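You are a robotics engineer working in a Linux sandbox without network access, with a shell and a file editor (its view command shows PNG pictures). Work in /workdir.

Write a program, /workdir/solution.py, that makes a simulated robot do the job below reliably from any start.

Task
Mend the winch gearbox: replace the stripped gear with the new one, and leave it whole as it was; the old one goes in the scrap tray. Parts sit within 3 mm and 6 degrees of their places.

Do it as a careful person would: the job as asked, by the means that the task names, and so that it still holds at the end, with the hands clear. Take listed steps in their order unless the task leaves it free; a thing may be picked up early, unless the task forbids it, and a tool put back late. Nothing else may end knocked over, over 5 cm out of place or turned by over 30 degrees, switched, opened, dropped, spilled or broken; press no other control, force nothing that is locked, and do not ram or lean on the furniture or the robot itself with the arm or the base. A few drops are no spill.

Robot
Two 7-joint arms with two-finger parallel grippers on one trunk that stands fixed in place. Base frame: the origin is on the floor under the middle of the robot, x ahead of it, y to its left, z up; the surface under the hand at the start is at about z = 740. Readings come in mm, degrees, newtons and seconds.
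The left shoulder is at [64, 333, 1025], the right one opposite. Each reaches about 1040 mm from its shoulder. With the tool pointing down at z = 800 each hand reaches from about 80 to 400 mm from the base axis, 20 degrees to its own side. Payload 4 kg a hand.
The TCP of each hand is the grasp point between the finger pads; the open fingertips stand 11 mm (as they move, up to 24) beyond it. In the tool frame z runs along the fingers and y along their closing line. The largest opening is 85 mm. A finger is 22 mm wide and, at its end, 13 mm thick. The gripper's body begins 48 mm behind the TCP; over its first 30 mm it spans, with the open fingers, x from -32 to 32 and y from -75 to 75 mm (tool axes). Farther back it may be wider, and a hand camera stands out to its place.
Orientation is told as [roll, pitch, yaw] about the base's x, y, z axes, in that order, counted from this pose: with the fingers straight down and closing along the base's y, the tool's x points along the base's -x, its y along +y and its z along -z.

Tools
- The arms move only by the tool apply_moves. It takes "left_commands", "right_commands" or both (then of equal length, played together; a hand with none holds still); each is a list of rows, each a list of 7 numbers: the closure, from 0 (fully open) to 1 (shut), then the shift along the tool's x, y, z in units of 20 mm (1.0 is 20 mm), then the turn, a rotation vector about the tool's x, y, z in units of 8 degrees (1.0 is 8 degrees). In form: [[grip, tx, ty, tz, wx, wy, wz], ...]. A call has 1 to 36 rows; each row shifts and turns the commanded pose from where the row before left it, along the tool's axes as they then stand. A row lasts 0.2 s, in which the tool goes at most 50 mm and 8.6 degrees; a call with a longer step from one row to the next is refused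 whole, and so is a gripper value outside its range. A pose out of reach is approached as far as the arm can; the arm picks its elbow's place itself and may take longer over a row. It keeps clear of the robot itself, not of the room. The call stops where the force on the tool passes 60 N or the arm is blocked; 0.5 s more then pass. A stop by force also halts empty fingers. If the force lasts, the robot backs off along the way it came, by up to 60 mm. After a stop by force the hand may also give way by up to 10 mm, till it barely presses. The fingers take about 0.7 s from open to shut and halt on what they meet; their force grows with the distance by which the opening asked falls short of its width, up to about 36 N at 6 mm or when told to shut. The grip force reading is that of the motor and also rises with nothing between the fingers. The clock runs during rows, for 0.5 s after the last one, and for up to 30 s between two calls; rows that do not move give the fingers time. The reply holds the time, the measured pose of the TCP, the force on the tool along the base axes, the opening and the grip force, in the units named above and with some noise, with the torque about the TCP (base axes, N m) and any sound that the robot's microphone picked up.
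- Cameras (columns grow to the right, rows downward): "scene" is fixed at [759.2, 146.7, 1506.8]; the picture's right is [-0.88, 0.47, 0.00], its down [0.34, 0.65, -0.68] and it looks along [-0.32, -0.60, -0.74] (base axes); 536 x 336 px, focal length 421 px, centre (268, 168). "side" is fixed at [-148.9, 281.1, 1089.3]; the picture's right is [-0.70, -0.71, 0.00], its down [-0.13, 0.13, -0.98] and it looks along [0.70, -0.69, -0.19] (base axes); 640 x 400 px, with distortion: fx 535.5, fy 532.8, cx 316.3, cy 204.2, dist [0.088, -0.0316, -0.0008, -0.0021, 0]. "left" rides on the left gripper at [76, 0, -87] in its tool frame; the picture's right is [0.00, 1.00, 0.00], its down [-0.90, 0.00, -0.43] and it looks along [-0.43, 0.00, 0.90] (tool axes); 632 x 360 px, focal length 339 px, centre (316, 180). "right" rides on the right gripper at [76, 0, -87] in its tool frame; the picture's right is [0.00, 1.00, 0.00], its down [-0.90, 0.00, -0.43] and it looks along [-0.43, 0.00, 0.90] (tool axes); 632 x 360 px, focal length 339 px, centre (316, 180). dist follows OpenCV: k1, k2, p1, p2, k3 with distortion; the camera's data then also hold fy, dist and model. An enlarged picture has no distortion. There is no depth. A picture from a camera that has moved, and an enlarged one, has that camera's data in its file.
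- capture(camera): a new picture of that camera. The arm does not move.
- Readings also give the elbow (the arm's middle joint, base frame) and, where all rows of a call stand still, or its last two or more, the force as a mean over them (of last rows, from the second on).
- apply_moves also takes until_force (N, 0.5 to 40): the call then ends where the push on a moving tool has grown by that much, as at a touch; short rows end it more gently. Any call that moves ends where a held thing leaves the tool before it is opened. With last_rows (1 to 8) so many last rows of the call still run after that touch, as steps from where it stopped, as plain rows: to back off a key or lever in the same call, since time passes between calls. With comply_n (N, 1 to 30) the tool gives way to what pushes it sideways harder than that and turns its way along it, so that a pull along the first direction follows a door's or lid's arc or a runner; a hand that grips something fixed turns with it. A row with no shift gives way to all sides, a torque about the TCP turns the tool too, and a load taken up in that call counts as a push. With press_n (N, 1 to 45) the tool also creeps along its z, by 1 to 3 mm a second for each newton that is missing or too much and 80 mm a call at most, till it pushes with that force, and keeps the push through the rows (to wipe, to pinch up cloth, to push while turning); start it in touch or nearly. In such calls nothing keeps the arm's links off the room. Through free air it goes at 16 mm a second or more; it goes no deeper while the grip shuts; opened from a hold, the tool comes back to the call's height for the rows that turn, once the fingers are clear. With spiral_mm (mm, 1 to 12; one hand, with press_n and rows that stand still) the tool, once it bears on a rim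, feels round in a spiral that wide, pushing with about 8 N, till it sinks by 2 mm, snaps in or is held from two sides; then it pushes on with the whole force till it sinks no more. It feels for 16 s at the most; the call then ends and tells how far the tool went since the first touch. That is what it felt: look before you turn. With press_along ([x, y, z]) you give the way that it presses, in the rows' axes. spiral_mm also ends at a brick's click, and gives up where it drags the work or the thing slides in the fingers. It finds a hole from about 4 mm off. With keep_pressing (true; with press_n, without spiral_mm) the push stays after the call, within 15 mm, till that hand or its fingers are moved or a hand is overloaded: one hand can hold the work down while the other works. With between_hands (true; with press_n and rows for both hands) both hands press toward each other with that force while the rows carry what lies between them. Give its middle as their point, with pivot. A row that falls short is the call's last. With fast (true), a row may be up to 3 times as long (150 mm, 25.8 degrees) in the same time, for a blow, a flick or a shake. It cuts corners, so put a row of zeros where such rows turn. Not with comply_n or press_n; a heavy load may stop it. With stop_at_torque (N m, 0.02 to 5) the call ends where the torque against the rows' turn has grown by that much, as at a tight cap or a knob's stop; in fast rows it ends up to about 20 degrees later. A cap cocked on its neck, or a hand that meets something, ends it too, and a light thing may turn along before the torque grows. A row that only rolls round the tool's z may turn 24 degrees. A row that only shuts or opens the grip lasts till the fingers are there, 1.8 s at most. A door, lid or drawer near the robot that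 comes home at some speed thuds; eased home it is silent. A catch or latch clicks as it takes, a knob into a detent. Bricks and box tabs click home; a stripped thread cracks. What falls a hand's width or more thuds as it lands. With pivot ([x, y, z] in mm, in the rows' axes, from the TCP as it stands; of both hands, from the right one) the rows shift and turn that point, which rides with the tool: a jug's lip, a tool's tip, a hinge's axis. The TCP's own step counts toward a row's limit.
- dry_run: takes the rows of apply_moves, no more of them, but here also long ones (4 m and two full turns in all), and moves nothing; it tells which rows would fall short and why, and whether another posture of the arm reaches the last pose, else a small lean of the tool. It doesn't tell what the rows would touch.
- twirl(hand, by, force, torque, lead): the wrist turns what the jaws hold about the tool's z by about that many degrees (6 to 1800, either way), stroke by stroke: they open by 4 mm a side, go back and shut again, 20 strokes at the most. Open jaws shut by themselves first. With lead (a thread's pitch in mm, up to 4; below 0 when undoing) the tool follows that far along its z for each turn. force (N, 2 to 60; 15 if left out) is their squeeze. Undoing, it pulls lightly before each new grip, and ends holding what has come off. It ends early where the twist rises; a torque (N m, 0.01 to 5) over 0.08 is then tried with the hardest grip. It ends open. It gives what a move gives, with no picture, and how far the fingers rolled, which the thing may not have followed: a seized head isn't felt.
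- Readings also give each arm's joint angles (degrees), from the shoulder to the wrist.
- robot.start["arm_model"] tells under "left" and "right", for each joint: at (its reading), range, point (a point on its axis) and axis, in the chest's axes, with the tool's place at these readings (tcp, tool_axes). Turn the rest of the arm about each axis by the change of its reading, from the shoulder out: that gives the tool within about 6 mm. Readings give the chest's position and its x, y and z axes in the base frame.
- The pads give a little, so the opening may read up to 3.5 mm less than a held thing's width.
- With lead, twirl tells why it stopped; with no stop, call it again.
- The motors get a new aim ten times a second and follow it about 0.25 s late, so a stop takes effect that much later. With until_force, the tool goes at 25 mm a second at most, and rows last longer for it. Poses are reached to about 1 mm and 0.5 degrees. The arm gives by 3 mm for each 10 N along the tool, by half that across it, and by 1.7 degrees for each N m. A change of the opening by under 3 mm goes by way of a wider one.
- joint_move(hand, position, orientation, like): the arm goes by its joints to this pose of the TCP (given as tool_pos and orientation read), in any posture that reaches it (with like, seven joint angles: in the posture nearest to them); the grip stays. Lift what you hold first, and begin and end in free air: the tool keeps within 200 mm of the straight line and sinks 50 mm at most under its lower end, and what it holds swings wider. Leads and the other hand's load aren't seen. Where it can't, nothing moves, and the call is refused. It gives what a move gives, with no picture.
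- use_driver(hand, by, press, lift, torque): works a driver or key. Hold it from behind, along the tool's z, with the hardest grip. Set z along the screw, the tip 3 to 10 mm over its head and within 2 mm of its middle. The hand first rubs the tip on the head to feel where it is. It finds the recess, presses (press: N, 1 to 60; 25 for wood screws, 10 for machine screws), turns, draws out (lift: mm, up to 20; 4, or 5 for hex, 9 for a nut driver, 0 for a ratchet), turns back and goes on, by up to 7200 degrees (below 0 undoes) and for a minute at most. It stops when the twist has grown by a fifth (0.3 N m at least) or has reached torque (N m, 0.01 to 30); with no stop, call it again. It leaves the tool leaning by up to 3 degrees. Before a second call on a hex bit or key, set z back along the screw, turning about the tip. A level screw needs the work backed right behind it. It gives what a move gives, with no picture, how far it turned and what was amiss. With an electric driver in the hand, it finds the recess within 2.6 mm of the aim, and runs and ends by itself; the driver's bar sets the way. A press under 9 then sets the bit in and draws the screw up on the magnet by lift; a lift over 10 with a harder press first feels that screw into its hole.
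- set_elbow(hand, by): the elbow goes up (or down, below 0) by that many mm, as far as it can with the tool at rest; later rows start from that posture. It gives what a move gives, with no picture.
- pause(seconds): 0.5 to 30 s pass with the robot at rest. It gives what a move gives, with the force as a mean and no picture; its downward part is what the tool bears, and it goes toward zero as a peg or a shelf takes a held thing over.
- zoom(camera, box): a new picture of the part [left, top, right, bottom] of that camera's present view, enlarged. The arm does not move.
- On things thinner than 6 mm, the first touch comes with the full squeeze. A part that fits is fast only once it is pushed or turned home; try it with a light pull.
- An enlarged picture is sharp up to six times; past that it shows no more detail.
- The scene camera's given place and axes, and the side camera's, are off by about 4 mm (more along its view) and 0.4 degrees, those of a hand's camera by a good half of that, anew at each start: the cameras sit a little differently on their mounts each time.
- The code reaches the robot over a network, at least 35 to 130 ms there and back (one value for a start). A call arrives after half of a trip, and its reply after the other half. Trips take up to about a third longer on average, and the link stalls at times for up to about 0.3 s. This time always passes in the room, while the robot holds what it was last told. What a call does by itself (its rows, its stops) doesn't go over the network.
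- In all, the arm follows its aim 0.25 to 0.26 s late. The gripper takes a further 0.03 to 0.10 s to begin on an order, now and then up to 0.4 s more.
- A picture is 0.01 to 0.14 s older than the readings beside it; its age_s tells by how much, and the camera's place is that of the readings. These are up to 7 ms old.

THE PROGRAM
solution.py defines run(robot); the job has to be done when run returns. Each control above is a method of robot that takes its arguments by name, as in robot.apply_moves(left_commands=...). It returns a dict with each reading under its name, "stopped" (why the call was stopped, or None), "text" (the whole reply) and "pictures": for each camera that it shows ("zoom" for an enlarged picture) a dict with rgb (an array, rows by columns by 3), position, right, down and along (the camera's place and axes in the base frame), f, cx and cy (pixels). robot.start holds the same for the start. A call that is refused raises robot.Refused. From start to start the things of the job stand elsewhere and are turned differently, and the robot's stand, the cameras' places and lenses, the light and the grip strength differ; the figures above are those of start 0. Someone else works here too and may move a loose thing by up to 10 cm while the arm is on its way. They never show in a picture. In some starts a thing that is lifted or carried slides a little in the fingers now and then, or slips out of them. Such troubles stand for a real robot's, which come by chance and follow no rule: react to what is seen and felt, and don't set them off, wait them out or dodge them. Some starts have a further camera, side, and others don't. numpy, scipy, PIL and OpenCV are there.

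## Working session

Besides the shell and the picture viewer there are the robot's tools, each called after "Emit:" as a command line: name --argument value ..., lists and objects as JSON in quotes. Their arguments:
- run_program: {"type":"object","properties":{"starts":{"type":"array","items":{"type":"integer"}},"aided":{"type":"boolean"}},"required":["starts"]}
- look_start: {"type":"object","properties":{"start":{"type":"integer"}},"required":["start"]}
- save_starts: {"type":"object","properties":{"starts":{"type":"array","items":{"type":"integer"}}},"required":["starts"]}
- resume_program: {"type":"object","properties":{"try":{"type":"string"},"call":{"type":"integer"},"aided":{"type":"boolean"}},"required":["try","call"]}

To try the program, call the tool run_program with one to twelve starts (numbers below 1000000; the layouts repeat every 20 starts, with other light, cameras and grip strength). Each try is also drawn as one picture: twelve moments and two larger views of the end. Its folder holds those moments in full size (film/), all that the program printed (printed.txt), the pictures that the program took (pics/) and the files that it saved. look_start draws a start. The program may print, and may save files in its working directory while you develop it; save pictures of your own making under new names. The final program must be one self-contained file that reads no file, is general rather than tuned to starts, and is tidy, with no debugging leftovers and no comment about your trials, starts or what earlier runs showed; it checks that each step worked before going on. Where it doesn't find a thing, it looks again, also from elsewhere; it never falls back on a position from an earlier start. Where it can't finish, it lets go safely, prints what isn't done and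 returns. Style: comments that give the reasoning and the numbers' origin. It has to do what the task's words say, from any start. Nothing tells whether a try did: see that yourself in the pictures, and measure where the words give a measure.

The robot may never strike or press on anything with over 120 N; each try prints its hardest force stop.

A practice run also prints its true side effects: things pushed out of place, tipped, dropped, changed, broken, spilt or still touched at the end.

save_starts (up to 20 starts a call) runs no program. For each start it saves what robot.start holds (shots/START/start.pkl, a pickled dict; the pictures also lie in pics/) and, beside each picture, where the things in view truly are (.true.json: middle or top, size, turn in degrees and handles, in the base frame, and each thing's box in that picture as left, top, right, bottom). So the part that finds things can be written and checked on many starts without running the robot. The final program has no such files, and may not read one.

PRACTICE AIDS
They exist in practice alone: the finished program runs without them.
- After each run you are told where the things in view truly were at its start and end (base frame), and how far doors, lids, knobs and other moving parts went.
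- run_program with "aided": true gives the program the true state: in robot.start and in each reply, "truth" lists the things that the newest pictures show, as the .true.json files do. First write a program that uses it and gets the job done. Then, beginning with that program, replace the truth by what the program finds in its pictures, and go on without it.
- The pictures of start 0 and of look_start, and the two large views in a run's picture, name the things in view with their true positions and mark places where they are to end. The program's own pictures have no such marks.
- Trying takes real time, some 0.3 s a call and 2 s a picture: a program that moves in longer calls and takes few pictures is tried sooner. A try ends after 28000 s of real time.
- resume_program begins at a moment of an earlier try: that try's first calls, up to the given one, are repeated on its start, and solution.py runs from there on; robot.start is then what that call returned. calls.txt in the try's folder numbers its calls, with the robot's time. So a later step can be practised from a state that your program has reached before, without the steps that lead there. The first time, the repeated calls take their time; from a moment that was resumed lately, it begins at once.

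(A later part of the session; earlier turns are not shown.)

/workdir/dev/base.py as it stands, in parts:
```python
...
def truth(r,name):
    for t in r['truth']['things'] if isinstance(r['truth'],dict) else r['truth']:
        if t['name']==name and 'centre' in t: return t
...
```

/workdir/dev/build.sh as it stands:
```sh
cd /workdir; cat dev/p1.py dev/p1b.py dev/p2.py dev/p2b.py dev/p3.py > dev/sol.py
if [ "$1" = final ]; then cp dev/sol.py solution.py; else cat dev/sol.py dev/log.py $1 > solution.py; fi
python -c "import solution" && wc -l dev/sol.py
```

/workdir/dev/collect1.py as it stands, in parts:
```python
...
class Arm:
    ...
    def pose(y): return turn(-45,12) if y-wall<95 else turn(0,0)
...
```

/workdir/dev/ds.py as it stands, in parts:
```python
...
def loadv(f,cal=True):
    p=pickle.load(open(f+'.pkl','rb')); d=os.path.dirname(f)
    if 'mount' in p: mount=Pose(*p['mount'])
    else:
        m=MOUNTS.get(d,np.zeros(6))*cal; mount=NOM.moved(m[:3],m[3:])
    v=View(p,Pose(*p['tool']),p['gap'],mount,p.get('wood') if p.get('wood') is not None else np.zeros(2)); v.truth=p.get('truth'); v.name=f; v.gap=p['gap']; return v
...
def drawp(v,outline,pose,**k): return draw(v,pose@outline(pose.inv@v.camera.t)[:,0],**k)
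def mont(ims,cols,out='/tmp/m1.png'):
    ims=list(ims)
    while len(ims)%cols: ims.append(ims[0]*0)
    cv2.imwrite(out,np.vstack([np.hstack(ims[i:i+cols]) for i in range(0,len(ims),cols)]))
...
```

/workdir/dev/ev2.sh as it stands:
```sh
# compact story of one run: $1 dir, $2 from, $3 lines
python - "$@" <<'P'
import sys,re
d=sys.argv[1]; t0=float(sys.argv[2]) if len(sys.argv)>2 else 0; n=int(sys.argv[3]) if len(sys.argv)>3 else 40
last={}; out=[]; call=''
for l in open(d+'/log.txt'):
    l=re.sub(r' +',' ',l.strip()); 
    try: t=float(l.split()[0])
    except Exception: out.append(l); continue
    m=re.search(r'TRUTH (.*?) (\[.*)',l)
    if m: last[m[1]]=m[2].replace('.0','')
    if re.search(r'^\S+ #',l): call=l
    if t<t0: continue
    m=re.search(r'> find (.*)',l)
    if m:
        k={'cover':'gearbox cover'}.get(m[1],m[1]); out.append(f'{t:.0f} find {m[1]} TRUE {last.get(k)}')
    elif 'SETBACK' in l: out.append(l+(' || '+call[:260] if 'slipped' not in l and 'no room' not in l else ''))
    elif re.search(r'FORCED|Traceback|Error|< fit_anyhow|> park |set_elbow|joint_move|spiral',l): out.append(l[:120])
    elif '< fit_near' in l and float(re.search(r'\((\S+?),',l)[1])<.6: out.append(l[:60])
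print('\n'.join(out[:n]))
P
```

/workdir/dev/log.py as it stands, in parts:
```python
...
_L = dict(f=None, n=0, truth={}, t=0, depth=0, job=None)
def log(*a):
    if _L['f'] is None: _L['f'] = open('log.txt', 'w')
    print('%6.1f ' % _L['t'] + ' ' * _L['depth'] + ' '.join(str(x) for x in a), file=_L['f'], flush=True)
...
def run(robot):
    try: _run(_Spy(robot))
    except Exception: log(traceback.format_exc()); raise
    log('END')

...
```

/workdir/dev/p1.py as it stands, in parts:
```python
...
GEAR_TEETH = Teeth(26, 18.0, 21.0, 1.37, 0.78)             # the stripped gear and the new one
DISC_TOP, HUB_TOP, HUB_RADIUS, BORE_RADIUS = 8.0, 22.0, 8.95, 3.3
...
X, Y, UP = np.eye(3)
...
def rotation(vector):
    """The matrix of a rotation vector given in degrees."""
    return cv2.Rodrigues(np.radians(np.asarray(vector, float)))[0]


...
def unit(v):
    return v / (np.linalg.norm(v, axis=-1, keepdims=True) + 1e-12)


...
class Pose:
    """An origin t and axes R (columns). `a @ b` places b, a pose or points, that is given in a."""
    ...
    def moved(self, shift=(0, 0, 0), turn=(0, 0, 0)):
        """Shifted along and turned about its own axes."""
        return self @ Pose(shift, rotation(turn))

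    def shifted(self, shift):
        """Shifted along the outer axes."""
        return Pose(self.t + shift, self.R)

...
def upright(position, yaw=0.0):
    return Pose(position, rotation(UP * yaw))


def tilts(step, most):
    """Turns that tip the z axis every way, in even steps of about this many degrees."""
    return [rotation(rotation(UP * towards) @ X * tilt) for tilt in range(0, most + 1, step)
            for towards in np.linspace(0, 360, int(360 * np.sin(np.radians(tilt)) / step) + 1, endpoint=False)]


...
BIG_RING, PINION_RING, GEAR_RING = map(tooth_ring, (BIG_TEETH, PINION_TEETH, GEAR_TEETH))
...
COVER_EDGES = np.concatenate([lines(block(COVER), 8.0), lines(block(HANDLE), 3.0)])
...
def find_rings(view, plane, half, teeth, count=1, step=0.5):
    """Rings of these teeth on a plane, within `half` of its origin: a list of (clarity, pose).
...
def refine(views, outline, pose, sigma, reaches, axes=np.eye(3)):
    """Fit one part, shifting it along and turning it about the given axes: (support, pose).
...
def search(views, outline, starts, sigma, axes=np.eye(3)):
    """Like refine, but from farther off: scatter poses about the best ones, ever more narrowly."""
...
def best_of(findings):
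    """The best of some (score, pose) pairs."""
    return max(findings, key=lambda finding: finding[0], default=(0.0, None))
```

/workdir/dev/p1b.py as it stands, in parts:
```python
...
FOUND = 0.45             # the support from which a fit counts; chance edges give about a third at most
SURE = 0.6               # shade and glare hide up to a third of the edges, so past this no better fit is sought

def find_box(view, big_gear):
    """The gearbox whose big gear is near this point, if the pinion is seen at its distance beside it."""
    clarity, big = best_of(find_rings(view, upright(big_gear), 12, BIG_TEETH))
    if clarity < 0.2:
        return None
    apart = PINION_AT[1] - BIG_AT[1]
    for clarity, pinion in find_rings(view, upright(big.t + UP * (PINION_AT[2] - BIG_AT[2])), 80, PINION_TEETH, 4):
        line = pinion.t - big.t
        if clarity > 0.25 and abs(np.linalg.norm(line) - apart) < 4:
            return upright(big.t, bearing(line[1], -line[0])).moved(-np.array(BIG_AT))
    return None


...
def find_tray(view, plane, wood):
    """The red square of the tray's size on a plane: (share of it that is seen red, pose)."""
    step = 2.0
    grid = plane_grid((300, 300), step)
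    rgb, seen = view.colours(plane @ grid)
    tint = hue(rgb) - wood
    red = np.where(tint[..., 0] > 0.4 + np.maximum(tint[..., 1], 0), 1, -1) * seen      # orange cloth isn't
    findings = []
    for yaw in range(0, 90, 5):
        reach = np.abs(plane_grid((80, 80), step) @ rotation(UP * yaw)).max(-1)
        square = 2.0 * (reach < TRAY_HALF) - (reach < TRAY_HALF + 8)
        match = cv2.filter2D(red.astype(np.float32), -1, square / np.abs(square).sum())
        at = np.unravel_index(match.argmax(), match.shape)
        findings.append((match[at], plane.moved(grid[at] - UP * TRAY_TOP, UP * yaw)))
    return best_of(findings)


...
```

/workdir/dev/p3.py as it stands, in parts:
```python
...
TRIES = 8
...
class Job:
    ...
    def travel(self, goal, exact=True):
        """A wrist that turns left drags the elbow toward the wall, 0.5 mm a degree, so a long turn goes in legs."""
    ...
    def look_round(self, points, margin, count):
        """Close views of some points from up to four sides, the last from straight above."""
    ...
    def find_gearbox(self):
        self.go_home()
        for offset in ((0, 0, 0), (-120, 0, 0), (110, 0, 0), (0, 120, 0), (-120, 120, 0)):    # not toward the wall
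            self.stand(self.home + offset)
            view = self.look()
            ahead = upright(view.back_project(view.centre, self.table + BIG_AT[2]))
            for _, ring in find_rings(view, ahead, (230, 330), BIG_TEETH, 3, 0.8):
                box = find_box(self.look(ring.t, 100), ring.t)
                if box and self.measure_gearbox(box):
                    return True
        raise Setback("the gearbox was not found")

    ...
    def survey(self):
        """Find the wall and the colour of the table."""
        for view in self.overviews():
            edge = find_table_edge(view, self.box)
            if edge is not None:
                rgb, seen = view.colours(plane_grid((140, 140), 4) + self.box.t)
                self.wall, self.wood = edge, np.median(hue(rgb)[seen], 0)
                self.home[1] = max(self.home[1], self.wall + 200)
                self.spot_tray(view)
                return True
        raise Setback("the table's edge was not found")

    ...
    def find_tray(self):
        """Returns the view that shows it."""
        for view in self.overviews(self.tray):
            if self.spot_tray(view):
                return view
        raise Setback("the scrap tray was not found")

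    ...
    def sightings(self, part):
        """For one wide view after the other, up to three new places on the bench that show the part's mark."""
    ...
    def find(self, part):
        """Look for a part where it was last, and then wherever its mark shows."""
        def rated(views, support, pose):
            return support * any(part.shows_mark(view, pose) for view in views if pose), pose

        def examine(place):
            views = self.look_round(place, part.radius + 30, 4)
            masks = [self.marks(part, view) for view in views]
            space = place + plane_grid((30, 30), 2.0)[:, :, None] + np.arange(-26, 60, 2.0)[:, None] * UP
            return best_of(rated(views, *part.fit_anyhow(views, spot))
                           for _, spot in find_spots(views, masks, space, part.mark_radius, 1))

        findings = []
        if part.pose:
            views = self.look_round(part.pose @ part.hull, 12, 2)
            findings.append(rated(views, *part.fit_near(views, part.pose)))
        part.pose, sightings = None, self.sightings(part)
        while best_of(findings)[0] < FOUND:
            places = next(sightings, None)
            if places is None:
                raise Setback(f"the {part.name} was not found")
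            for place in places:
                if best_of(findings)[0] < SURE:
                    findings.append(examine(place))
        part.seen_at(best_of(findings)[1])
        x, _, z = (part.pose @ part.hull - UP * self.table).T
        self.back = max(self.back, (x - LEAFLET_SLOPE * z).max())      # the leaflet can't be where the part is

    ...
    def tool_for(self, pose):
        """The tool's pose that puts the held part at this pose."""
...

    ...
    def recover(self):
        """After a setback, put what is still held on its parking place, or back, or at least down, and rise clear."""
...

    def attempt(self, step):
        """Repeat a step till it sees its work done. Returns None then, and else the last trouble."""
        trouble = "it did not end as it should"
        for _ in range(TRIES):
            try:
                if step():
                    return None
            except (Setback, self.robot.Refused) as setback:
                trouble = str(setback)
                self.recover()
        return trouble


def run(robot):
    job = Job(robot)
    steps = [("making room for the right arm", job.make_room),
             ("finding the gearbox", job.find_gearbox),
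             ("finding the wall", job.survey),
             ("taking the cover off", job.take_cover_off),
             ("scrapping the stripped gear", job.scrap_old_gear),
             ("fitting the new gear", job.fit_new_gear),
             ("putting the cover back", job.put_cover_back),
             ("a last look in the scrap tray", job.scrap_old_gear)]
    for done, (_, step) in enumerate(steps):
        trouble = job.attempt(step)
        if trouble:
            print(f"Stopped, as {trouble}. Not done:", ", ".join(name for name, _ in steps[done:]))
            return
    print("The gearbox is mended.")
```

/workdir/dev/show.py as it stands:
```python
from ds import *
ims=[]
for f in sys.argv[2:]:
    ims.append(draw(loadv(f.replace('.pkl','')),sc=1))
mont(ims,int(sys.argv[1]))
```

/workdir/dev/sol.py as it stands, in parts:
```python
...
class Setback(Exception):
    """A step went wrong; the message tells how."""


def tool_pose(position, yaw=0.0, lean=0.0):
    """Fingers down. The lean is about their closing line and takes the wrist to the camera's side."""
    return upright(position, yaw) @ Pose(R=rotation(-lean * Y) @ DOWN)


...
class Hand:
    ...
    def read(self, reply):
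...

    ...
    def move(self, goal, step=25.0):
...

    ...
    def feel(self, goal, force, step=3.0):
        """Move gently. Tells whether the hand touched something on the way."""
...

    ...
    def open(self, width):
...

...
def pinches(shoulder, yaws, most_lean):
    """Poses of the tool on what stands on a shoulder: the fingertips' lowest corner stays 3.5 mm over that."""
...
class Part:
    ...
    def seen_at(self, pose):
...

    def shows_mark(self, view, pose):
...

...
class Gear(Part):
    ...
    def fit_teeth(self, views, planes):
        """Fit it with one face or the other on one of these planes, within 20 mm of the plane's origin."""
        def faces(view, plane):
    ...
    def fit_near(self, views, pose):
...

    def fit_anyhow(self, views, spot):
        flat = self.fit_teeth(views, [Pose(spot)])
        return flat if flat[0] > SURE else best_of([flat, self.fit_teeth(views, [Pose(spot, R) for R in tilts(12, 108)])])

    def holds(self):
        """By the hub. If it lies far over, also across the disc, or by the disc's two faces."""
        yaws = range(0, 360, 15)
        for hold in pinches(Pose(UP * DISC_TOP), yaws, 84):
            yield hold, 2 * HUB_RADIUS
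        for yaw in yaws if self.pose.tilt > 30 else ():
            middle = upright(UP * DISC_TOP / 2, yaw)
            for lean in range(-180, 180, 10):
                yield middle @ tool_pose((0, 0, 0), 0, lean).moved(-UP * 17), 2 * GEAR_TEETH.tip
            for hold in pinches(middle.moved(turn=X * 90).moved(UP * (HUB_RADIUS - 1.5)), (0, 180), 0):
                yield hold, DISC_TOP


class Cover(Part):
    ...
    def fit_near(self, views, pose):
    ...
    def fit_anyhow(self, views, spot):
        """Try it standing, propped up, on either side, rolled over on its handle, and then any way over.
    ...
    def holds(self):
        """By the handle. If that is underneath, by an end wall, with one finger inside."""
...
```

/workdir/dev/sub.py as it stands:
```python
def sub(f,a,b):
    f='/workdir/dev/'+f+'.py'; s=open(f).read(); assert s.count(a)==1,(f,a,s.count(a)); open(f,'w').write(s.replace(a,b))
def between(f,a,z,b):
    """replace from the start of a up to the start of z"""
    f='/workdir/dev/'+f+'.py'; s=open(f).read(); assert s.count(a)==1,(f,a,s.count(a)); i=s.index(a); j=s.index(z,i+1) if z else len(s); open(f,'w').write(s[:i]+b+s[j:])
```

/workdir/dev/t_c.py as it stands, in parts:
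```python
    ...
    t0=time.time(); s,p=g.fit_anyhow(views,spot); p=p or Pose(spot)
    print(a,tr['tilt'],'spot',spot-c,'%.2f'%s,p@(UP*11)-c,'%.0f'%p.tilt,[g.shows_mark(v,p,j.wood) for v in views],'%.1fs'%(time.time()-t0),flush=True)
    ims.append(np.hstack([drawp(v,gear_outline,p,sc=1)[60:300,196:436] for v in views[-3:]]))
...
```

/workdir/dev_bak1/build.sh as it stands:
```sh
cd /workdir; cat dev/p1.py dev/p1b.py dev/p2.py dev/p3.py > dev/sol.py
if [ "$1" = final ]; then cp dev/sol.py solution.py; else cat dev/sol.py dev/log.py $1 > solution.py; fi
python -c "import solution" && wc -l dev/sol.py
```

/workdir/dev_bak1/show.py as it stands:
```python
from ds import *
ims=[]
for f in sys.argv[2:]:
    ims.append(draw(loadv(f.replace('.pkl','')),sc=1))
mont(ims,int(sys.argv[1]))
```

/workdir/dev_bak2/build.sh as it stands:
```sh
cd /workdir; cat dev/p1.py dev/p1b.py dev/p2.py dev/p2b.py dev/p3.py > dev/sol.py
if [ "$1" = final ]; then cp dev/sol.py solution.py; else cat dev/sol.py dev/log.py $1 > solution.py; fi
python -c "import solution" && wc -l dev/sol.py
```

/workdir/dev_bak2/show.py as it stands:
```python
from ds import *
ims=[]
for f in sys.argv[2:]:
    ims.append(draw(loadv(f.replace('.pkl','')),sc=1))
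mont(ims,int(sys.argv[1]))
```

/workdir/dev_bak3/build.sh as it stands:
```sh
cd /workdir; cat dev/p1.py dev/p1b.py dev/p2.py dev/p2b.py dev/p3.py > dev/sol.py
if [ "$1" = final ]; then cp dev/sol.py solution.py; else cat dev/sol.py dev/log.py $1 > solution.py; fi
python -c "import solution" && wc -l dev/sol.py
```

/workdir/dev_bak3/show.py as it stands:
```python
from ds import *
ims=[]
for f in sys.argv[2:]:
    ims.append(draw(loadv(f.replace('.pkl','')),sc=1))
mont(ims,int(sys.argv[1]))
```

```bash
cd /workdir; sed -i 's/g.shows_mark(v,p,j.wood)/g.shows_mark(v,p)/' dev/t_c.py; export OMP_NUM_THREADS=1; (python dev/t_c.py 024_start307:43:b:4 024_start307:51:w:4 024_start230:42:w:4 024_start230:46:w:4 > /tmp/a.txt 2>&1 &) ; grep -h -E "> find (new|strip)|> fit_anyhow|< fit_anyhow" runs/020_start23[02]/log.txt runs/020_start222/log.txt runs/024_start232/log.txt| sed -e 's/  */ /g' | cut -c1-90 | head -0; python - <<'P'
import re
# first view numbers of gear searches where the gear was tumbled
for d in ('020_start222','020_start230','020_start232','020_start307','024_start232','018_start222','018_start230','018_start232'):
    T={};part=None;seen=set()
    for l in open(f'runs/{d}/log.txt'):
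        m=re.search(r'TRUTH (.*?) \[(.*?)\] yaw \S+ tilt (\S+)',l)
        if m: T[m[1]]=(eval(m[2]),float(m[3]))
        m=re.search(r'> find (.*)',l)
        if m: part=m[1]
        m=re.search(r'> fit_anyhow \(v(\d+).*\[(.*)\]',l)
        if m and 'gear' in part:
            c,t=T[part]; p=[float(x) for x in m[2].split()]
            if t>10 and abs(p[0]-c[0])+abs(p[1]-c[1])<25 and (part,t) not in seen: seen.add((part,t)); print(d,m[1],part,c,t)
P
sleep 100; cat /tmp/a.txt
```

```text
020_start222 32 stripped gear (634.0, -490.0, 795.0) 110.0
020_start222 47 stripped gear (470.0, -545.0, 763.0) 90.0
020_start222 77 stripped gear (469.0, -546.0, 763.0) 89.0
020_start222 92 stripped gear (467.0, -546.0, 763.0) 92.0
020_start230 50 new gear (527.0, -329.0, 754.0) 124.0
020_start230 77 new gear (563.0, -191.0, 754.0) 125.0
020_start307 32 new gear (483.0, -435.0, 753.0) 127.0
024_start232 27 stripped gear (615.0, -435.0, 795.0) 20.0
018_start232 40 stripped gear (616.0, -434.0, 795.0) 19.0
024_start307:43:b:4 126 spot [-3.7  2.6  3.8] 0.76 [0.4 0.3 0.6] 126 [np.True_, np.True_, np.True_, np.True_] 32.0s
024_start307:51:w:4 0 spot [0.3 6.7 4.5] 0.90 [ 0.4 -0.3  0.2] 0 [np.True_, np.True_, np.True_, np.True_] 4.4s
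024_start230:42:w:4 47 spot [0.4 6.6 1.7] 0.58 [0.1 0.2 0.3] 47 [np.True_, np.True_, np.True_, np.True_] 36.7s
```

```bash
cd /workdir; cat /tmp/a.txt | tail -1; cat > dev/hook2.py <<'P'

# staged awkward lies, for practising recovery
import random as _random
_H = dict(todo=dict(cover=[], old=['on_new'], new=['edge']), rng=None)
_pick = Job.pick
def _hook_pick(self, part, seat=None):
    rng = _H['rng'] = _H['rng'] or _random.Random(int(self.mount.t[0] * 1e4))
    key = 'cover' if part is self.cover else 'old' if part is self.old_gear else 'new'
    todo = _H['todo'][key]
    if not todo or part.pose.tilt > 6: return _pick(self, part, seat)
    what = todo[0]; home = part.pose
    if what == 'edge':
        part.holds = lambda: ((h, 2 * HUB_RADIUS) for h in pinches(Pose(UP * DISC_TOP), range(0, 360, 15), 36)
                              if abs(180 - h.tilt - 36) < 1 and h.R[2, 0] < 0)
    try: _pick(self, part, seat)
    finally: part.__dict__.pop('holds', None)
    todo.pop(0); a = rng.uniform(0, 6.28); off = np.array([np.cos(a), np.sin(a), 0])
    held = self.hand.pose @ self.hold
    def drop_at(p): self.travel(self.tool_for(Pose(p, held.R)))
    if what == 'on_new':
        drop_at(np.array(_L['truth']['new gear']['centre']) + off * rng.uniform(22, 32) + UP * 16)
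    elif what == 'in_tray': drop_at(self.tray.t + off * rng.uniform(10, 30) + UP * 45)
    elif what == 'in_box': drop_at(self.box.t + off * [15, 45, 0] * rng.uniform(.3, 1) + UP * 72)
    elif what == 'back': drop_at(self.box.t + [rng.uniform(115, 125), 120, 6])
    elif what == 'edge':
        tool = tool_pose((0, 0, 0), rng.uniform(-10, 30), -54)
        tool = tool.shifted(home.t * [1, 1, 0] + UP * (self.table + 21) - (tool @ self.hold) @ (UP * 4))
        self.travel(tool.shifted(UP * 20)); self.hand.feel(tool.shifted(-UP * 5), 3)
    log('FORCED DROP', key, what)
    self.hand.open(self.hand.gap + 14); self.hand.move(self.hand.aim.moved(-UP * 35), 10)
    raise Setback('the part slipped out of the fingers')
Job.pick = _hook_pick
P
bash dev/build.sh dev/hook2.py
```

```text
024_start230:46:w:4 47 spot [-65.3 240.1  10. ] 0.00 [-65.3 240.1  21. ] 0 [np.True_, np.True_, np.True_, np.True_] 33.0s
1275 dev/sol.py
```

Emit:
run_program --starts '[620,630,639]' --aided true

```text
start 620: the program ran to its end; ended at 1794 s after 522 calls; force stops 0; side effects: none; picture: runs/030_start620/film.png
truly, at the start (base frame, mm): new gear middle [376.0, -360.0, 751.0], turned 163.0 degrees; gearbox cover middle [538.0, -442.0, 800.0], turned -90.0 degrees; stripped gear middle [538.0, -428.0, 790.0], turned -90.0 degrees; scrap tray top [353.0, -489.0, 744.0], turned 45.0 degrees; folded orange t-shirt middle [405.0, -202.0, 771.0], turned -89.0 degrees; scrap tray middle [353.0, -489.0, 751.0], turned 45.0 degrees; folded orange t-shirt middle [408.0, -198.0, 750.0], turned -91.0 degrees; microfiber cloth middle [594.0, -54.0, 759.0]
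truly, at the end (base frame, mm): new gear middle [538.0, -429.0, 790.0], turned -165.0 degrees; gearbox cover middle [606.0, -275.0, 762.0], turned -90.0 degrees; stripped gear middle [351.0, -490.0, 755.0], turned -69.0 degrees; scrap tray top [353.0, -489.0, 744.0], turned 45.0 degrees; scrap tray middle [353.0, -489.0, 751.0], turned 45.0 degrees; gearbox leaflet middle [786.0, -339.0, 873.0], turned -89.0 degrees; folded orange t-shirt middle [405.0, -202.0, 771.0], turned -89.0 degrees; folded orange t-shirt middle [408.0, -198.0, 750.0], turned -91.0 degrees; microfiber cloth middle [594.0, -54.0, 759.0]
Stopped, as the new gear was not found. Not done: fitting the new gear, putting the cover back, a last look in the scrap tray

start 630: the program ran to its end; ended at 282 s after 156 calls; force stops 0; side effects: none; picture: runs/030_start630/film.png
truly, at the start (base frame, mm): new gear middle [347.0, -343.0, 751.0], turned -23.0 degrees; gearbox cover middle [588.0, -342.0, 800.0], turned -90.0 degrees; stripped gear middle [588.0, -328.0, 790.0], turned -90.0 degrees; scrap tray top [463.0, -319.0, 744.0], turned -177.0 degrees; folded orange t-shirt middle [455.0, -102.0, 771.0], turned -89.0 degrees; folded orange t-shirt middle [458.0, -98.0, 750.0], turned -91.0 degrees; scrap tray middle [463.0, -319.0, 751.0], turned -177.0 degrees; microfiber cloth middle [644.0, 46.0, 759.0]
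truly, at the end (base frame, mm): new gear middle [347.0, -343.0, 751.0], turned -24.0 degrees; gearbox cover middle [654.0, -173.0, 762.0], turned -90.0 degrees; stripped gear middle [458.0, -321.0, 755.0], turned -111.0 degrees; scrap tray top [462.0, -319.0, 744.0], turned -177.0 degrees; scrap tray middle [462.0, -319.0, 751.0], turned -177.0 degrees; folded orange t-shirt middle [455.0, -102.0, 771.0], turned -89.0 degrees; folded orange t-shirt middle [458.0, -98.0, 750.0], turned -91.0 degrees; microfiber cloth middle [644.0, 46.0, 759.0]
Stopped, as the hand has no room for the new gear. Not done: fitting the new gear, putting the cover back, a last look in the scrap tray

start 639: the program ran to its end; ended at 4464 s after 1191 calls; force stops 0; side effects: winch worn on the floor; winch worn was dropped, not set down; picture: runs/030_start639/film.png
truly, at the start (base frame, mm): new gear middle [374.0, -391.0, 751.0], turned 93.0 degrees; gearbox cover middle [638.0, -442.0, 800.0], turned -90.0 degrees; stripped gear middle [638.0, -428.0, 790.0], turned -90.0 degrees; scrap tray top [483.0, -441.0, 744.0], turned -40.0 degrees; scrap tray middle [483.0, -441.0, 751.0], turned -40.0 degrees; folded orange t-shirt middle [505.0, -202.0, 771.0], turned -89.0 degrees; microfiber cloth middle [694.0, -54.0, 759.0]; folded orange t-shirt middle [508.0, -198.0, 750.0], turned -91.0 degrees; scrap cup middle [858.0, -38.0, 770.0], turned -100.0 degrees
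truly, at the end (base frame, mm): new gear middle [375.0, -391.0, 751.0], turned 93.0 degrees; gearbox cover middle [709.0, -275.0, 762.0], turned -90.0 degrees; stripped gear middle [424.0, -373.0, 13.0], turned -45.0 degrees; scrap tray top [483.0, -441.0, 744.0], turned -40.0 degrees; folded orange t-shirt middle [505.0, -202.0, 771.0], turned -89.0 degrees; folded orange t-shirt middle [508.0, -198.0, 750.0], turned -91.0 degrees; microfiber cloth middle [694.0, -54.0, 759.0]; scrap tray middle [483.0, -441.0, 751.0], turned -40.0 degrees; scrap cup middle [858.0, -38.0, 770.0], turned -100.0 degrees; gearbox leaflet middle [898.0, -328.0, 873.0], turned -86.0 degrees
Stopped, as the stripped gear was not found. Not done: scrapping the stripped gear, fitting the new gear, putting the cover back, a last look in the scrap tray
```

```bash
cd /workdir; for s in 620 630 639; do echo == $s; bash dev/ev2.sh runs/030_start$s 90 60 | grep -v -e set_elbow -e joint_move | cut -c1-230 | head -$([ $s = 620 ] && echo 30 || echo 11); done
```

```text
== 620
97 find stripped gear TRUE [538, -428, 790] yaw -90 tilt 0
122.2 FORCED DROP old on_new
125.0 SETBACK the part slipped out of the fingers
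132 find stripped gear TRUE [377, -390, 756] yaw -71 tilt 17
151.0 < fit_anyhow (0.68,<[ 377.5 -387.2 745.4] y0.1 t16.3>) cpu 5.8
187 find new gear TRUE [376, -360, 751] yaw 163 tilt 0
206.3 < fit_anyhow (0.00,None) cpu 29.6
253.3 < fit_anyhow (0.82,<[ 376.4 -359.6 740.2] y-0.6 t0.4>) cpu 3.6
253.3 SETBACK the hand has no room for the new gear
260 find new gear TRUE [376, -360, 751] yaw 163 tilt 0
266.2 SETBACK the hand has no room for the new gear
271 find new gear TRUE [376, -360, 751] yaw 163 tilt 0
276.4 SETBACK the hand has no room for the new gear
281 find new gear TRUE [376, -360, 751] yaw 163 tilt 0
317.7 FORCED DROP new edge
320.5 SETBACK the part slipped out of the fingers
323 find new gear TRUE [390, -359, 759] yaw 86 tilt 90
342.6 < fit_anyhow (0.29,<[ 381.7 -361.3 756.4] y154.9 t88.3>) cpu 31.9
386.3 < fit_anyhow (0.00,None) cpu 30.1
432.6 < fit_anyhow (0.00,None) cpu 22.5
474.0 < fit_anyhow (0.16,<[ 367.4 -362.1 778.6] y157.5 t89.2>) cpu 30.3
515.8 < fit_anyhow (0.00,None) cpu 29.2
559.9 < fit_anyhow (0.21,<[ 394.4 -361.5 750.1] y-0.6 t87.6>) cpu 31.8
608.2 < fit_anyhow (0.00,None) cpu 31.3
651.8 < fit_anyhow (0.00,None) cpu 27.1
695.2 < fit_anyhow (0.00,None) cpu 25.6
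742.0 < fit_anyhow (0.00,None) cpu 21.4
775.7 < fit_anyhow (0.00,None) cpu 30.6
821.9 < fit_anyhow (0.00,None) cpu 30.8
871.0 < fit_anyhow (0.00,None) cpu 25.8
== 630
115.8 FORCED DROP old on_new
118.5 SETBACK the part slipped out of the fingers
125 find stripped gear TRUE [326, -369, 755] yaw -87 tilt 14
140.2 < fit_anyhow (0.68,<[ 327.3 -367.5 745. ] y-1.6 t13.8>) cpu 6.8
178 find new gear TRUE [347, -343, 751] yaw -23 tilt 0
195.3 < fit_anyhow (0.83,<[ 347.1 -342.6 740.8] y6.9 t0.4>) cpu 5.3
195.3 SETBACK the hand has no room for the new gear
204 find new gear TRUE [347, -343, 751] yaw -23 tilt 0
209.8 SETBACK the hand has no room for the new gear
216 find new gear TRUE [347, -343, 751] yaw -23 tilt 0
221.2 SETBACK the hand has no room for the new gear
== 639
112.2 FORCED DROP old on_new
115.0 SETBACK the part slipped out of the fingers
122 find stripped gear TRUE [424, -373, 13] yaw -45 tilt 125
139.3 < fit_anyhow (0.00,None) cpu 36.3
184.1 < fit_anyhow (0.00,None) cpu 33.1
229.3 < fit_anyhow (0.00,None) cpu 29.7
281.7 < fit_anyhow (0.00,None) cpu 28.9
326.2 < fit_anyhow (0.00,None) cpu 34.0
371.3 < fit_anyhow (0.00,None) cpu 27.4
422.1 < fit_anyhow (0.00,None) cpu 28.5
467.9 < fit_anyhow (0.00,None) cpu 32.1
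```

```bash
cd /workdir; awk '$1>=323 && $1<=343' runs/030_start620/log.txt | grep -E "look|fit|spots" | sed -e 's/  */ /g' | cut -c1-170; n=$(awk '$1>=323 && /> fit_anyhow/{print; exit}' runs/030_start620/log.txt | grep -o "v[0-9]*" | head -1 | tr -d v); echo $n; export OMP_NUM_THREADS=1; python dev/show.py 2 $(for i in 0 1 2 3; do echo runs/030_start620/v$((n+i)).pkl; done)
```

```text
 323.3 > fit_new_gear
 330.2 look v44 (360, 632) <[ 358.4 -361.2 960.9] y-0.1 t2.3>
 330.2 < find_spots (v44) ((0.42,[ 348.2 -192.3 770.7]),(0.28,[ 392.2 -356.3 770.7]),(0.19,[ 268.2 -134.3 770.7]),(0.19,[ 294.2 -340.3 770.7])) cpu 0.0
 333.3 look v45 (360, 632) <[ 392.7 -465.5 862. ] y0.2 t0.4>
 336.7 look v46 (360, 632) <[ 459.1 -336.5 906.8] y0.0 t25.0>
 339.9 look v47 (360, 632) <[ 363.1 -283. 871. ] y-0.0 t12.8>
 342.6 look v48 (360, 632) <[ 392.4 -356. 885.1] y0.1 t0.3>
 342.6 < find_spots (v45,v46,v47,v48) ((0.19,[ 392.2 -356.3 768.7])) cpu 0.3
 342.6 > fit_anyhow (v45,v46,v47,v48) [ 392.2 -356.3 768.7]
 342.6 > fit_teeth (v45,v46,v47,v48) (<[ 392.2 -356.3 768.7] y0.0 t0.0>)
 342.6 < fit_teeth (0.00,None) cpu 3.0
 342.6 > fit_teeth (v45,v46,v47,v48) (<[ 392.2 -356.3 768.7] y0.0 t0.0>,<[ 392.2 -356.3 768.7] y0.0 t12.0>,<[ 392.2 -356.3 768.7] y0.0 t12.0>,<[ 392.2 -356.3 768.7] y0.0 
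 342.6 < fit_teeth (0.29,<[ 381.7 -361.3 756.4] y154.9 t88.3>) cpu 28.9
 342.6 < fit_anyhow (0.29,<[ 381.7 -361.3 756.4] y154.9 t88.3>) cpu 31.9
45
```

View /tmp/m1.png

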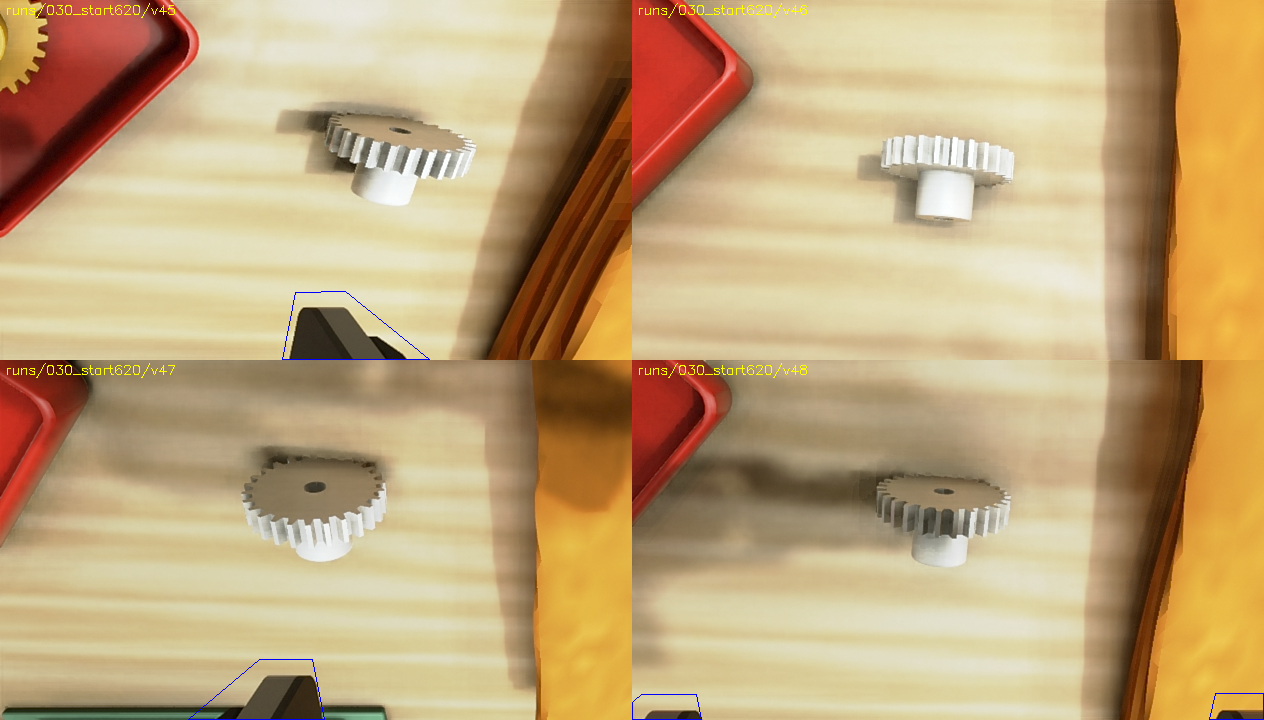

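```bash
cd /workdir/dev; python - <<'P'
from sub import *
sub('p2b','''        findings = []
        for view in views:
            rings = [(clarity, ring) for plane in planes if faces(view, plane)
                     for clarity, ring in find_rings(view, plane, 20, GEAR_TEETH, 2, 0.6)
                     if self.shows_mark(view, ring.moved(-UP * DISC_TOP / 2))]      # the other gear may lie beside it
''','''        def mistaken(view, ring):                  # the other gear may lie beside it; a shaded face shows no colour
            disc = ring.moved(-UP * DISC_TOP / 2)
            return Gear("other gear", not self.brass).shows_mark(view, disc) and not self.shows_mark(view, disc)

        findings = []
        for view in views:
            rings = [(clarity, ring) for plane in planes if faces(view, plane)
                     for clarity, ring in find_rings(view, plane, 20, GEAR_TEETH, 2, 0.6) if not mistaken(view, ring)]
''')
P
cd ..; bash dev/build.sh; export OMP_NUM_THREADS=1; grep -h "> fit_anyhow" runs/030_start620/log.txt | sed -e 's/  */ /g' | head -12;  python dev/t_c.py 030_start620:45:w:4
```

```text
1278 dev/sol.py
 151.0 > fit_anyhow (v21,v22,v23,v24) [ 376.2 -388.3 750.7]
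 206.3 > fit_anyhow (v29,v30,v31,v32) [ 348.2 -202.3 780.7]
 253.3 > fit_anyhow (v33,v34,v35,v36) [ 376.2 -358.3 746.7]
 342.6 > fit_anyhow (v45,v46,v47,v48) [ 392.2 -356.3 768.7]
 386.3 > fit_anyhow (v49,v50,v51,v52) [ 350.2 -202.3 782.7]
 432.6 > fit_anyhow (v53,v54,v55,v56) [ 272.2 -334.3 744.7]
 474.0 > fit_anyhow (v58,v59,v60,v61) [ 370.2 -360.3 792.7]
 515.8 > fit_anyhow (v62,v63,v64,v65) [ 198.2 -304.3 828.7]
 559.9 > fit_anyhow (v66,v67,v68,v69) [ 386.2 -372.3 780.7]
 608.2 > fit_anyhow (v71,v72,v73,v74) [ 420.2 -350.3 744.7]
 651.8 > fit_anyhow (v75,v76,v77,v78) [ 514.2 -304.3 810.7]
 695.2 > fit_anyhow (v79,v80,v81,v82) [ 684.2 -170.3 786.7]
030_start620:45:w:4 90 spot [ 0.4  3.  11.1] 0.31 [-7.4 -4.3 -7.6] 94 [np.True_, np.True_, np.False_, np.False_] 23.8s
```

```bash
cd /workdir; export OMP_NUM_THREADS=1; cat > dev/t_e.py <<'P'
from ds import *
np.set_printoptions(precision=1,suppress=True,linewidth=200)
views=[loadv(f'runs/030_start620/v{45+i:02d}') for i in range(4)]
tr=views[-1].truth['new gear']; print(tr)
c=np.array(tr['centre']); spot=c+[0.4,3,11.1]
ims=[]
best=None
for yaw in range(-20,21,5):
  for ph in np.arange(0,14,3.5):
    p=Pose(c,rotation(UP*yaw)@rotation(Y*90)@rotation(UP*ph)).moved(-UP*11)
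    r=refine([views[2]],gear_outline,p,[3]*6,(2,1.5,1,.7,.5))
    if best is None or r[0]>best[0]: best=r
p=best[1]; print(best[0],p@(UP*11)-c,p.R[:,2],[round(unit(v.camera.t-p.t)@-p.R[:,2],2) for v in views])
print([round(refine([v],gear_outline,p,[1]*6,(1,.7,.5))[0],2) for v in views])
for v in views[2:3]:
    rings=[(cl,r) for R in tilts(12,108) for cl,r in find_rings(v,Pose(spot,R),20,GEAR_TEETH,2,.6) if unit(v.camera.t-spot)@R[:,2]>.3]
    for cl,r in sorted(rings,key=lambda f:-f[0])[:8]:
        s,q=search([v], lambda eye: GEAR_RING, [r], [1, 1, 4, 4, 4, 2], v.camera.R)
        print('%.2f'%cl,r.t-p.t,r.R[:,2]*10,'%.2f'%s,q.t-p.t,q.R[:,2]*10)
    print(find_rings(v,p.moved(turn=X*180),20,GEAR_TEETH,2,.6)[0][0])
mont([drawp(v,gear_outline,p,sc=2)[140:560,380:1000] for v in views],2)
P
python dev/t_e.py
```

```text
{'name': 'new gear', 'centre': [390.0, -359.0, 759.0], 'size': [38.0, 38.0, 22.0], 'yaw': 86.0, 'tilt': 90, 'foot_top_z': [735.0, 782.0]}
0.737867182005706 [ 0.9  0.3 -0. ] [ 1.  -0.1  0. ] [np.float64(0.22), np.float64(-0.19), np.float64(0.5), np.float64(0.27)]
[np.float64(0.6), np.float64(0.47), np.float64(0.74), np.float64(0.71)]
0.17 [ 9.9 -6.3 -7. ] [-9.5  3.1 -1. ] 0.32 [ 5.3 -5.8 -7.1] [-9.8  1.8 -0.5]
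0.16 [-2.2 -4.  14.4] [ 3.3 -2.3  9.1] 0.13 [-1.  -8.2 14.1] [ 3.3 -2.1  9.2]
0.16 [  6.4 -10.7 -11.2] [-9.2 -2.5  3.1] 0.19 [ -2.3 -10.3  -0.9] [-9.5 -2.7 -1.2]
0.16 [-3.7  1.7  1.1] [-5.8 -1.   8.1] 0.18 [-3.  -2.2 -1.6] [-3.3 -0.5  9.4]
0.16 [ 1.9 -9.3  2. ] [-7.4  6.7 -1. ] 0.14 [ -8.6 -10.1   9.5] [-6.9  7.2 -1. ]
0.16 [10.1  5.7 19.2] [-9.9  1.  -1. ] 0.13 [10.3  5.7 18.9] [-9.9  1.1 -1.1]
0.16 [17.7  2.1 23.7] [-8.6 -1.   5. ] 0.09 [21.7  1.7 19.1] [-7.5 -0.5  6.6]
0.15 [ 9.7 -0.8 -3.3] [-9.5 -3.1  1. ] 0.20 [2.5 2.4 6.1] [-9.6 -2.8 -0.4]
0.37127575
```

```bash
cd /workdir/dev; python - <<'P'
from sub import *
between('p2b','''    def fit_anyhow(self, views, spot):
        flat =''','    def holds(self):\n        """By the hub','''    def fit_anyhow(self, views, spot):
        """Try it flat, and then any way over, with a face through the spot or half its height before that."""
        tilted = [Pose(spot, R) for R in tilts(12, 108)]
        return first_sure(self.fit_teeth(views, planes)
                          for planes in ([Pose(spot)], tilted, [plane.moved(UP * HUB_TOP / 2) for plane in tilted]))

''')
between('p2b','''        findings = []
        over = [''','    def holds(self):\n        """By the handle','''        def fit_lying(lies):
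            starts = [(upright(spot, yaw) @ Pose(R=R)).moved(-self.mark.mean(0))
                      for R in lies for yaw in range(-90, 90, 4)]
            _, pose = search(views, lambda eye: COVER_EDGES, starts, [4, 4, 4, 3, 3, 3])
            pose = pose.moved(turn=UP * 180 * (pose.R[:, 1] @ self.whereabouts.R[:, 1] < 0))
            return refine(views, cover_outline, pose, [2] * 6, (2, 1.5, 1, 0.7))

        rolled = [[rotation(Y * roll)] for roll in (145, -145, 90, -90, 180)]
        over = [rotation(X * pitch) @ rotation(Y * roll) for pitch in range(-20, 21, 10) for roll in range(60, 301, 8)]
        return first_sure(map(fit_lying, ([np.eye(3)], tilts(8, 56), *rolled, over)))

''')
sub('p1b','''

def find_box(''','''

def first_sure(findings):
    """The best of some (support, pose) pairs that are worked out in turn, and only till one is sure."""
    best = 0.0, None
    for finding in findings:
        best = best_of([best, finding])
        if best[0] > SURE:
            break
    return best


def find_box(''')
between('p3','''        findings = []
        if part.pose:''','''        x, _, z = (part.pose''','''        support, pose = 0.0, None
        if part.pose:
            views = self.look_round(part.pose @ part.hull, 12, 2)
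            support, pose = rated(views, *part.fit_near(views, part.pose))
        part.pose, sightings = None, self.sightings(part)
        while support < FOUND:
            places = next(sightings, None)
            if places is None:
                raise Missing(f"the {part.name} was not found")
            support, pose = first_sure(map(examine, places))
        part.seen_at(pose)
''')
sub('p2','''    """A step went wrong; the message tells how."""
''','''    """A step went wrong; the message tells how."""


class Missing(Setback):
    """A thing was not seen from any of the places that were looked from."""
''')
for w in ('"the gearbox was not found"','"the table\'s edge was not found"','"the scrap tray was not found"'): sub('p3','Setback('+w,'Missing('+w)
between('p3','    def attempt(','def run(','''    def attempt(self, step):
        """Repeat a step till it sees its work done. Returns None then, and else the last trouble."""
        trouble, vain_searches = "it did not end as it should", 0
        for _ in range(TRIES):
            try:
                if step():
                    return None
            except (Setback, self.robot.Refused) as setback:
                trouble, vain_searches = str(setback), vain_searches + isinstance(setback, Missing)
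                self.recover()
            if vain_searches == 2:
                break
        return trouble


''')
P
cd ..; bash dev/build.sh; export OMP_NUM_THREADS=1; (python dev/t_c.py 020_start222:47:b:3 020_start222:77:b:3 020_start222:92:b:3 > /tmp/a.txt 2>&1 &);  python dev/t_c.py 030_start620:45:w:4 030_start620:58:w:4 030_start620:66:w:4; sleep 5; cat /tmp/a.txt
```

```text
1292 dev/sol.py
030_start620:45:w:4 90 spot [ 0.4  3.  11.1] 0.75 [ 1.1  0.2 -0.3] 90 [np.True_, np.True_, np.False_, np.False_] 41.2s
030_start620:58:w:4 90 spot [-18.6  -1.4  32.6] 0.12 [-40.8  -5.9  35. ] 139 [np.False_, np.False_, np.False_, np.False_] 38.6s
030_start620:66:w:4 90 spot [ -4.  -13.   21.4] 0.72 [ 1.1  0.2 -0.8] 90 [np.True_, np.True_, np.False_, np.True_] 38.5s
020_start222:47:b:3 90 spot [0.2 1.5 4.9] 0.00 [ 0.2  1.5 15.9] 0 [np.True_, np.True_, np.False_] 30.5s
020_start222:77:b:3 90 spot [0.3 0.9 4.7] 0.00 [ 0.3  0.9 15.7] 0 [np.False_, np.True_, np.False_] 30.0s
020_start222:92:b:3 90 spot [-0.3  0.3  5.1] 0.00 [-0.3  0.3 16.1] 0 [np.False_, np.False_, np.False_] 28.6s
```

```bash
cd /workdir; python - <<'P'
s=open('dev/hook2.py').read()
s=s.replace("todo=dict(cover=[], old=['on_new'], new=['edge'])","todo=None")
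s=s.replace("    todo = _H['todo'][key]\n","""    if _H['todo'] is None:
        edge = np.linalg.norm(np.subtract(_L['truth']['new gear']['centre'][:2], [376, -360])) < 3
        _H['todo'] = dict(cover=[], old=[], new=['edge']) if edge else dict(cover=[], old=['in_box'], new=rng.choice([['in_tray'], ['in_box'], ['in_box']]))
    todo = _H['todo'][key]
""")
s=s.replace("if abs(180 - h.tilt - 36) < 1 and h.R[2, 0] < 0)","if abs(180 - h.tilt - 36) < 1 and h.R[2, 0] < 0); self.hand.reaches = lambda poses: True")
s=s.replace("finally: part.__dict__.pop('holds', None)","finally: part.__dict__.pop('holds', None); self.hand.__dict__.pop('reaches', None)")
open('dev/hook2.py','w').write(s)
s=open('dev/log.py').read()
s+='''
_recover = Job.recover
def _dev_recover(self):
    if _L['t'] > 1100: log('DEV TIME CAP'); raise SystemExit
    _recover(self)
Job.recover = _dev_recover
_anyhow = Job.look_round
def _dev_round(self, *a):
    if _L['t'] > 1100: log('DEV TIME CAP'); raise KeyError('time cap')
    return _anyhow(self, *a)
Job.look_round = _dev_round
'''
s=s.replace("raise SystemExit","raise KeyError('time cap')").replace("    except Exception: log(traceback.format_exc()); raise\n","    except KeyError as e: print('DEV', e); log(traceback.format_exc()[-200:])\n    except Exception: log(traceback.format_exc()); raise\n")
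open('dev/log.py','w').write(s)
P
bash dev/build.sh dev/hook2.py
```

```text
1292 dev/sol.py
```

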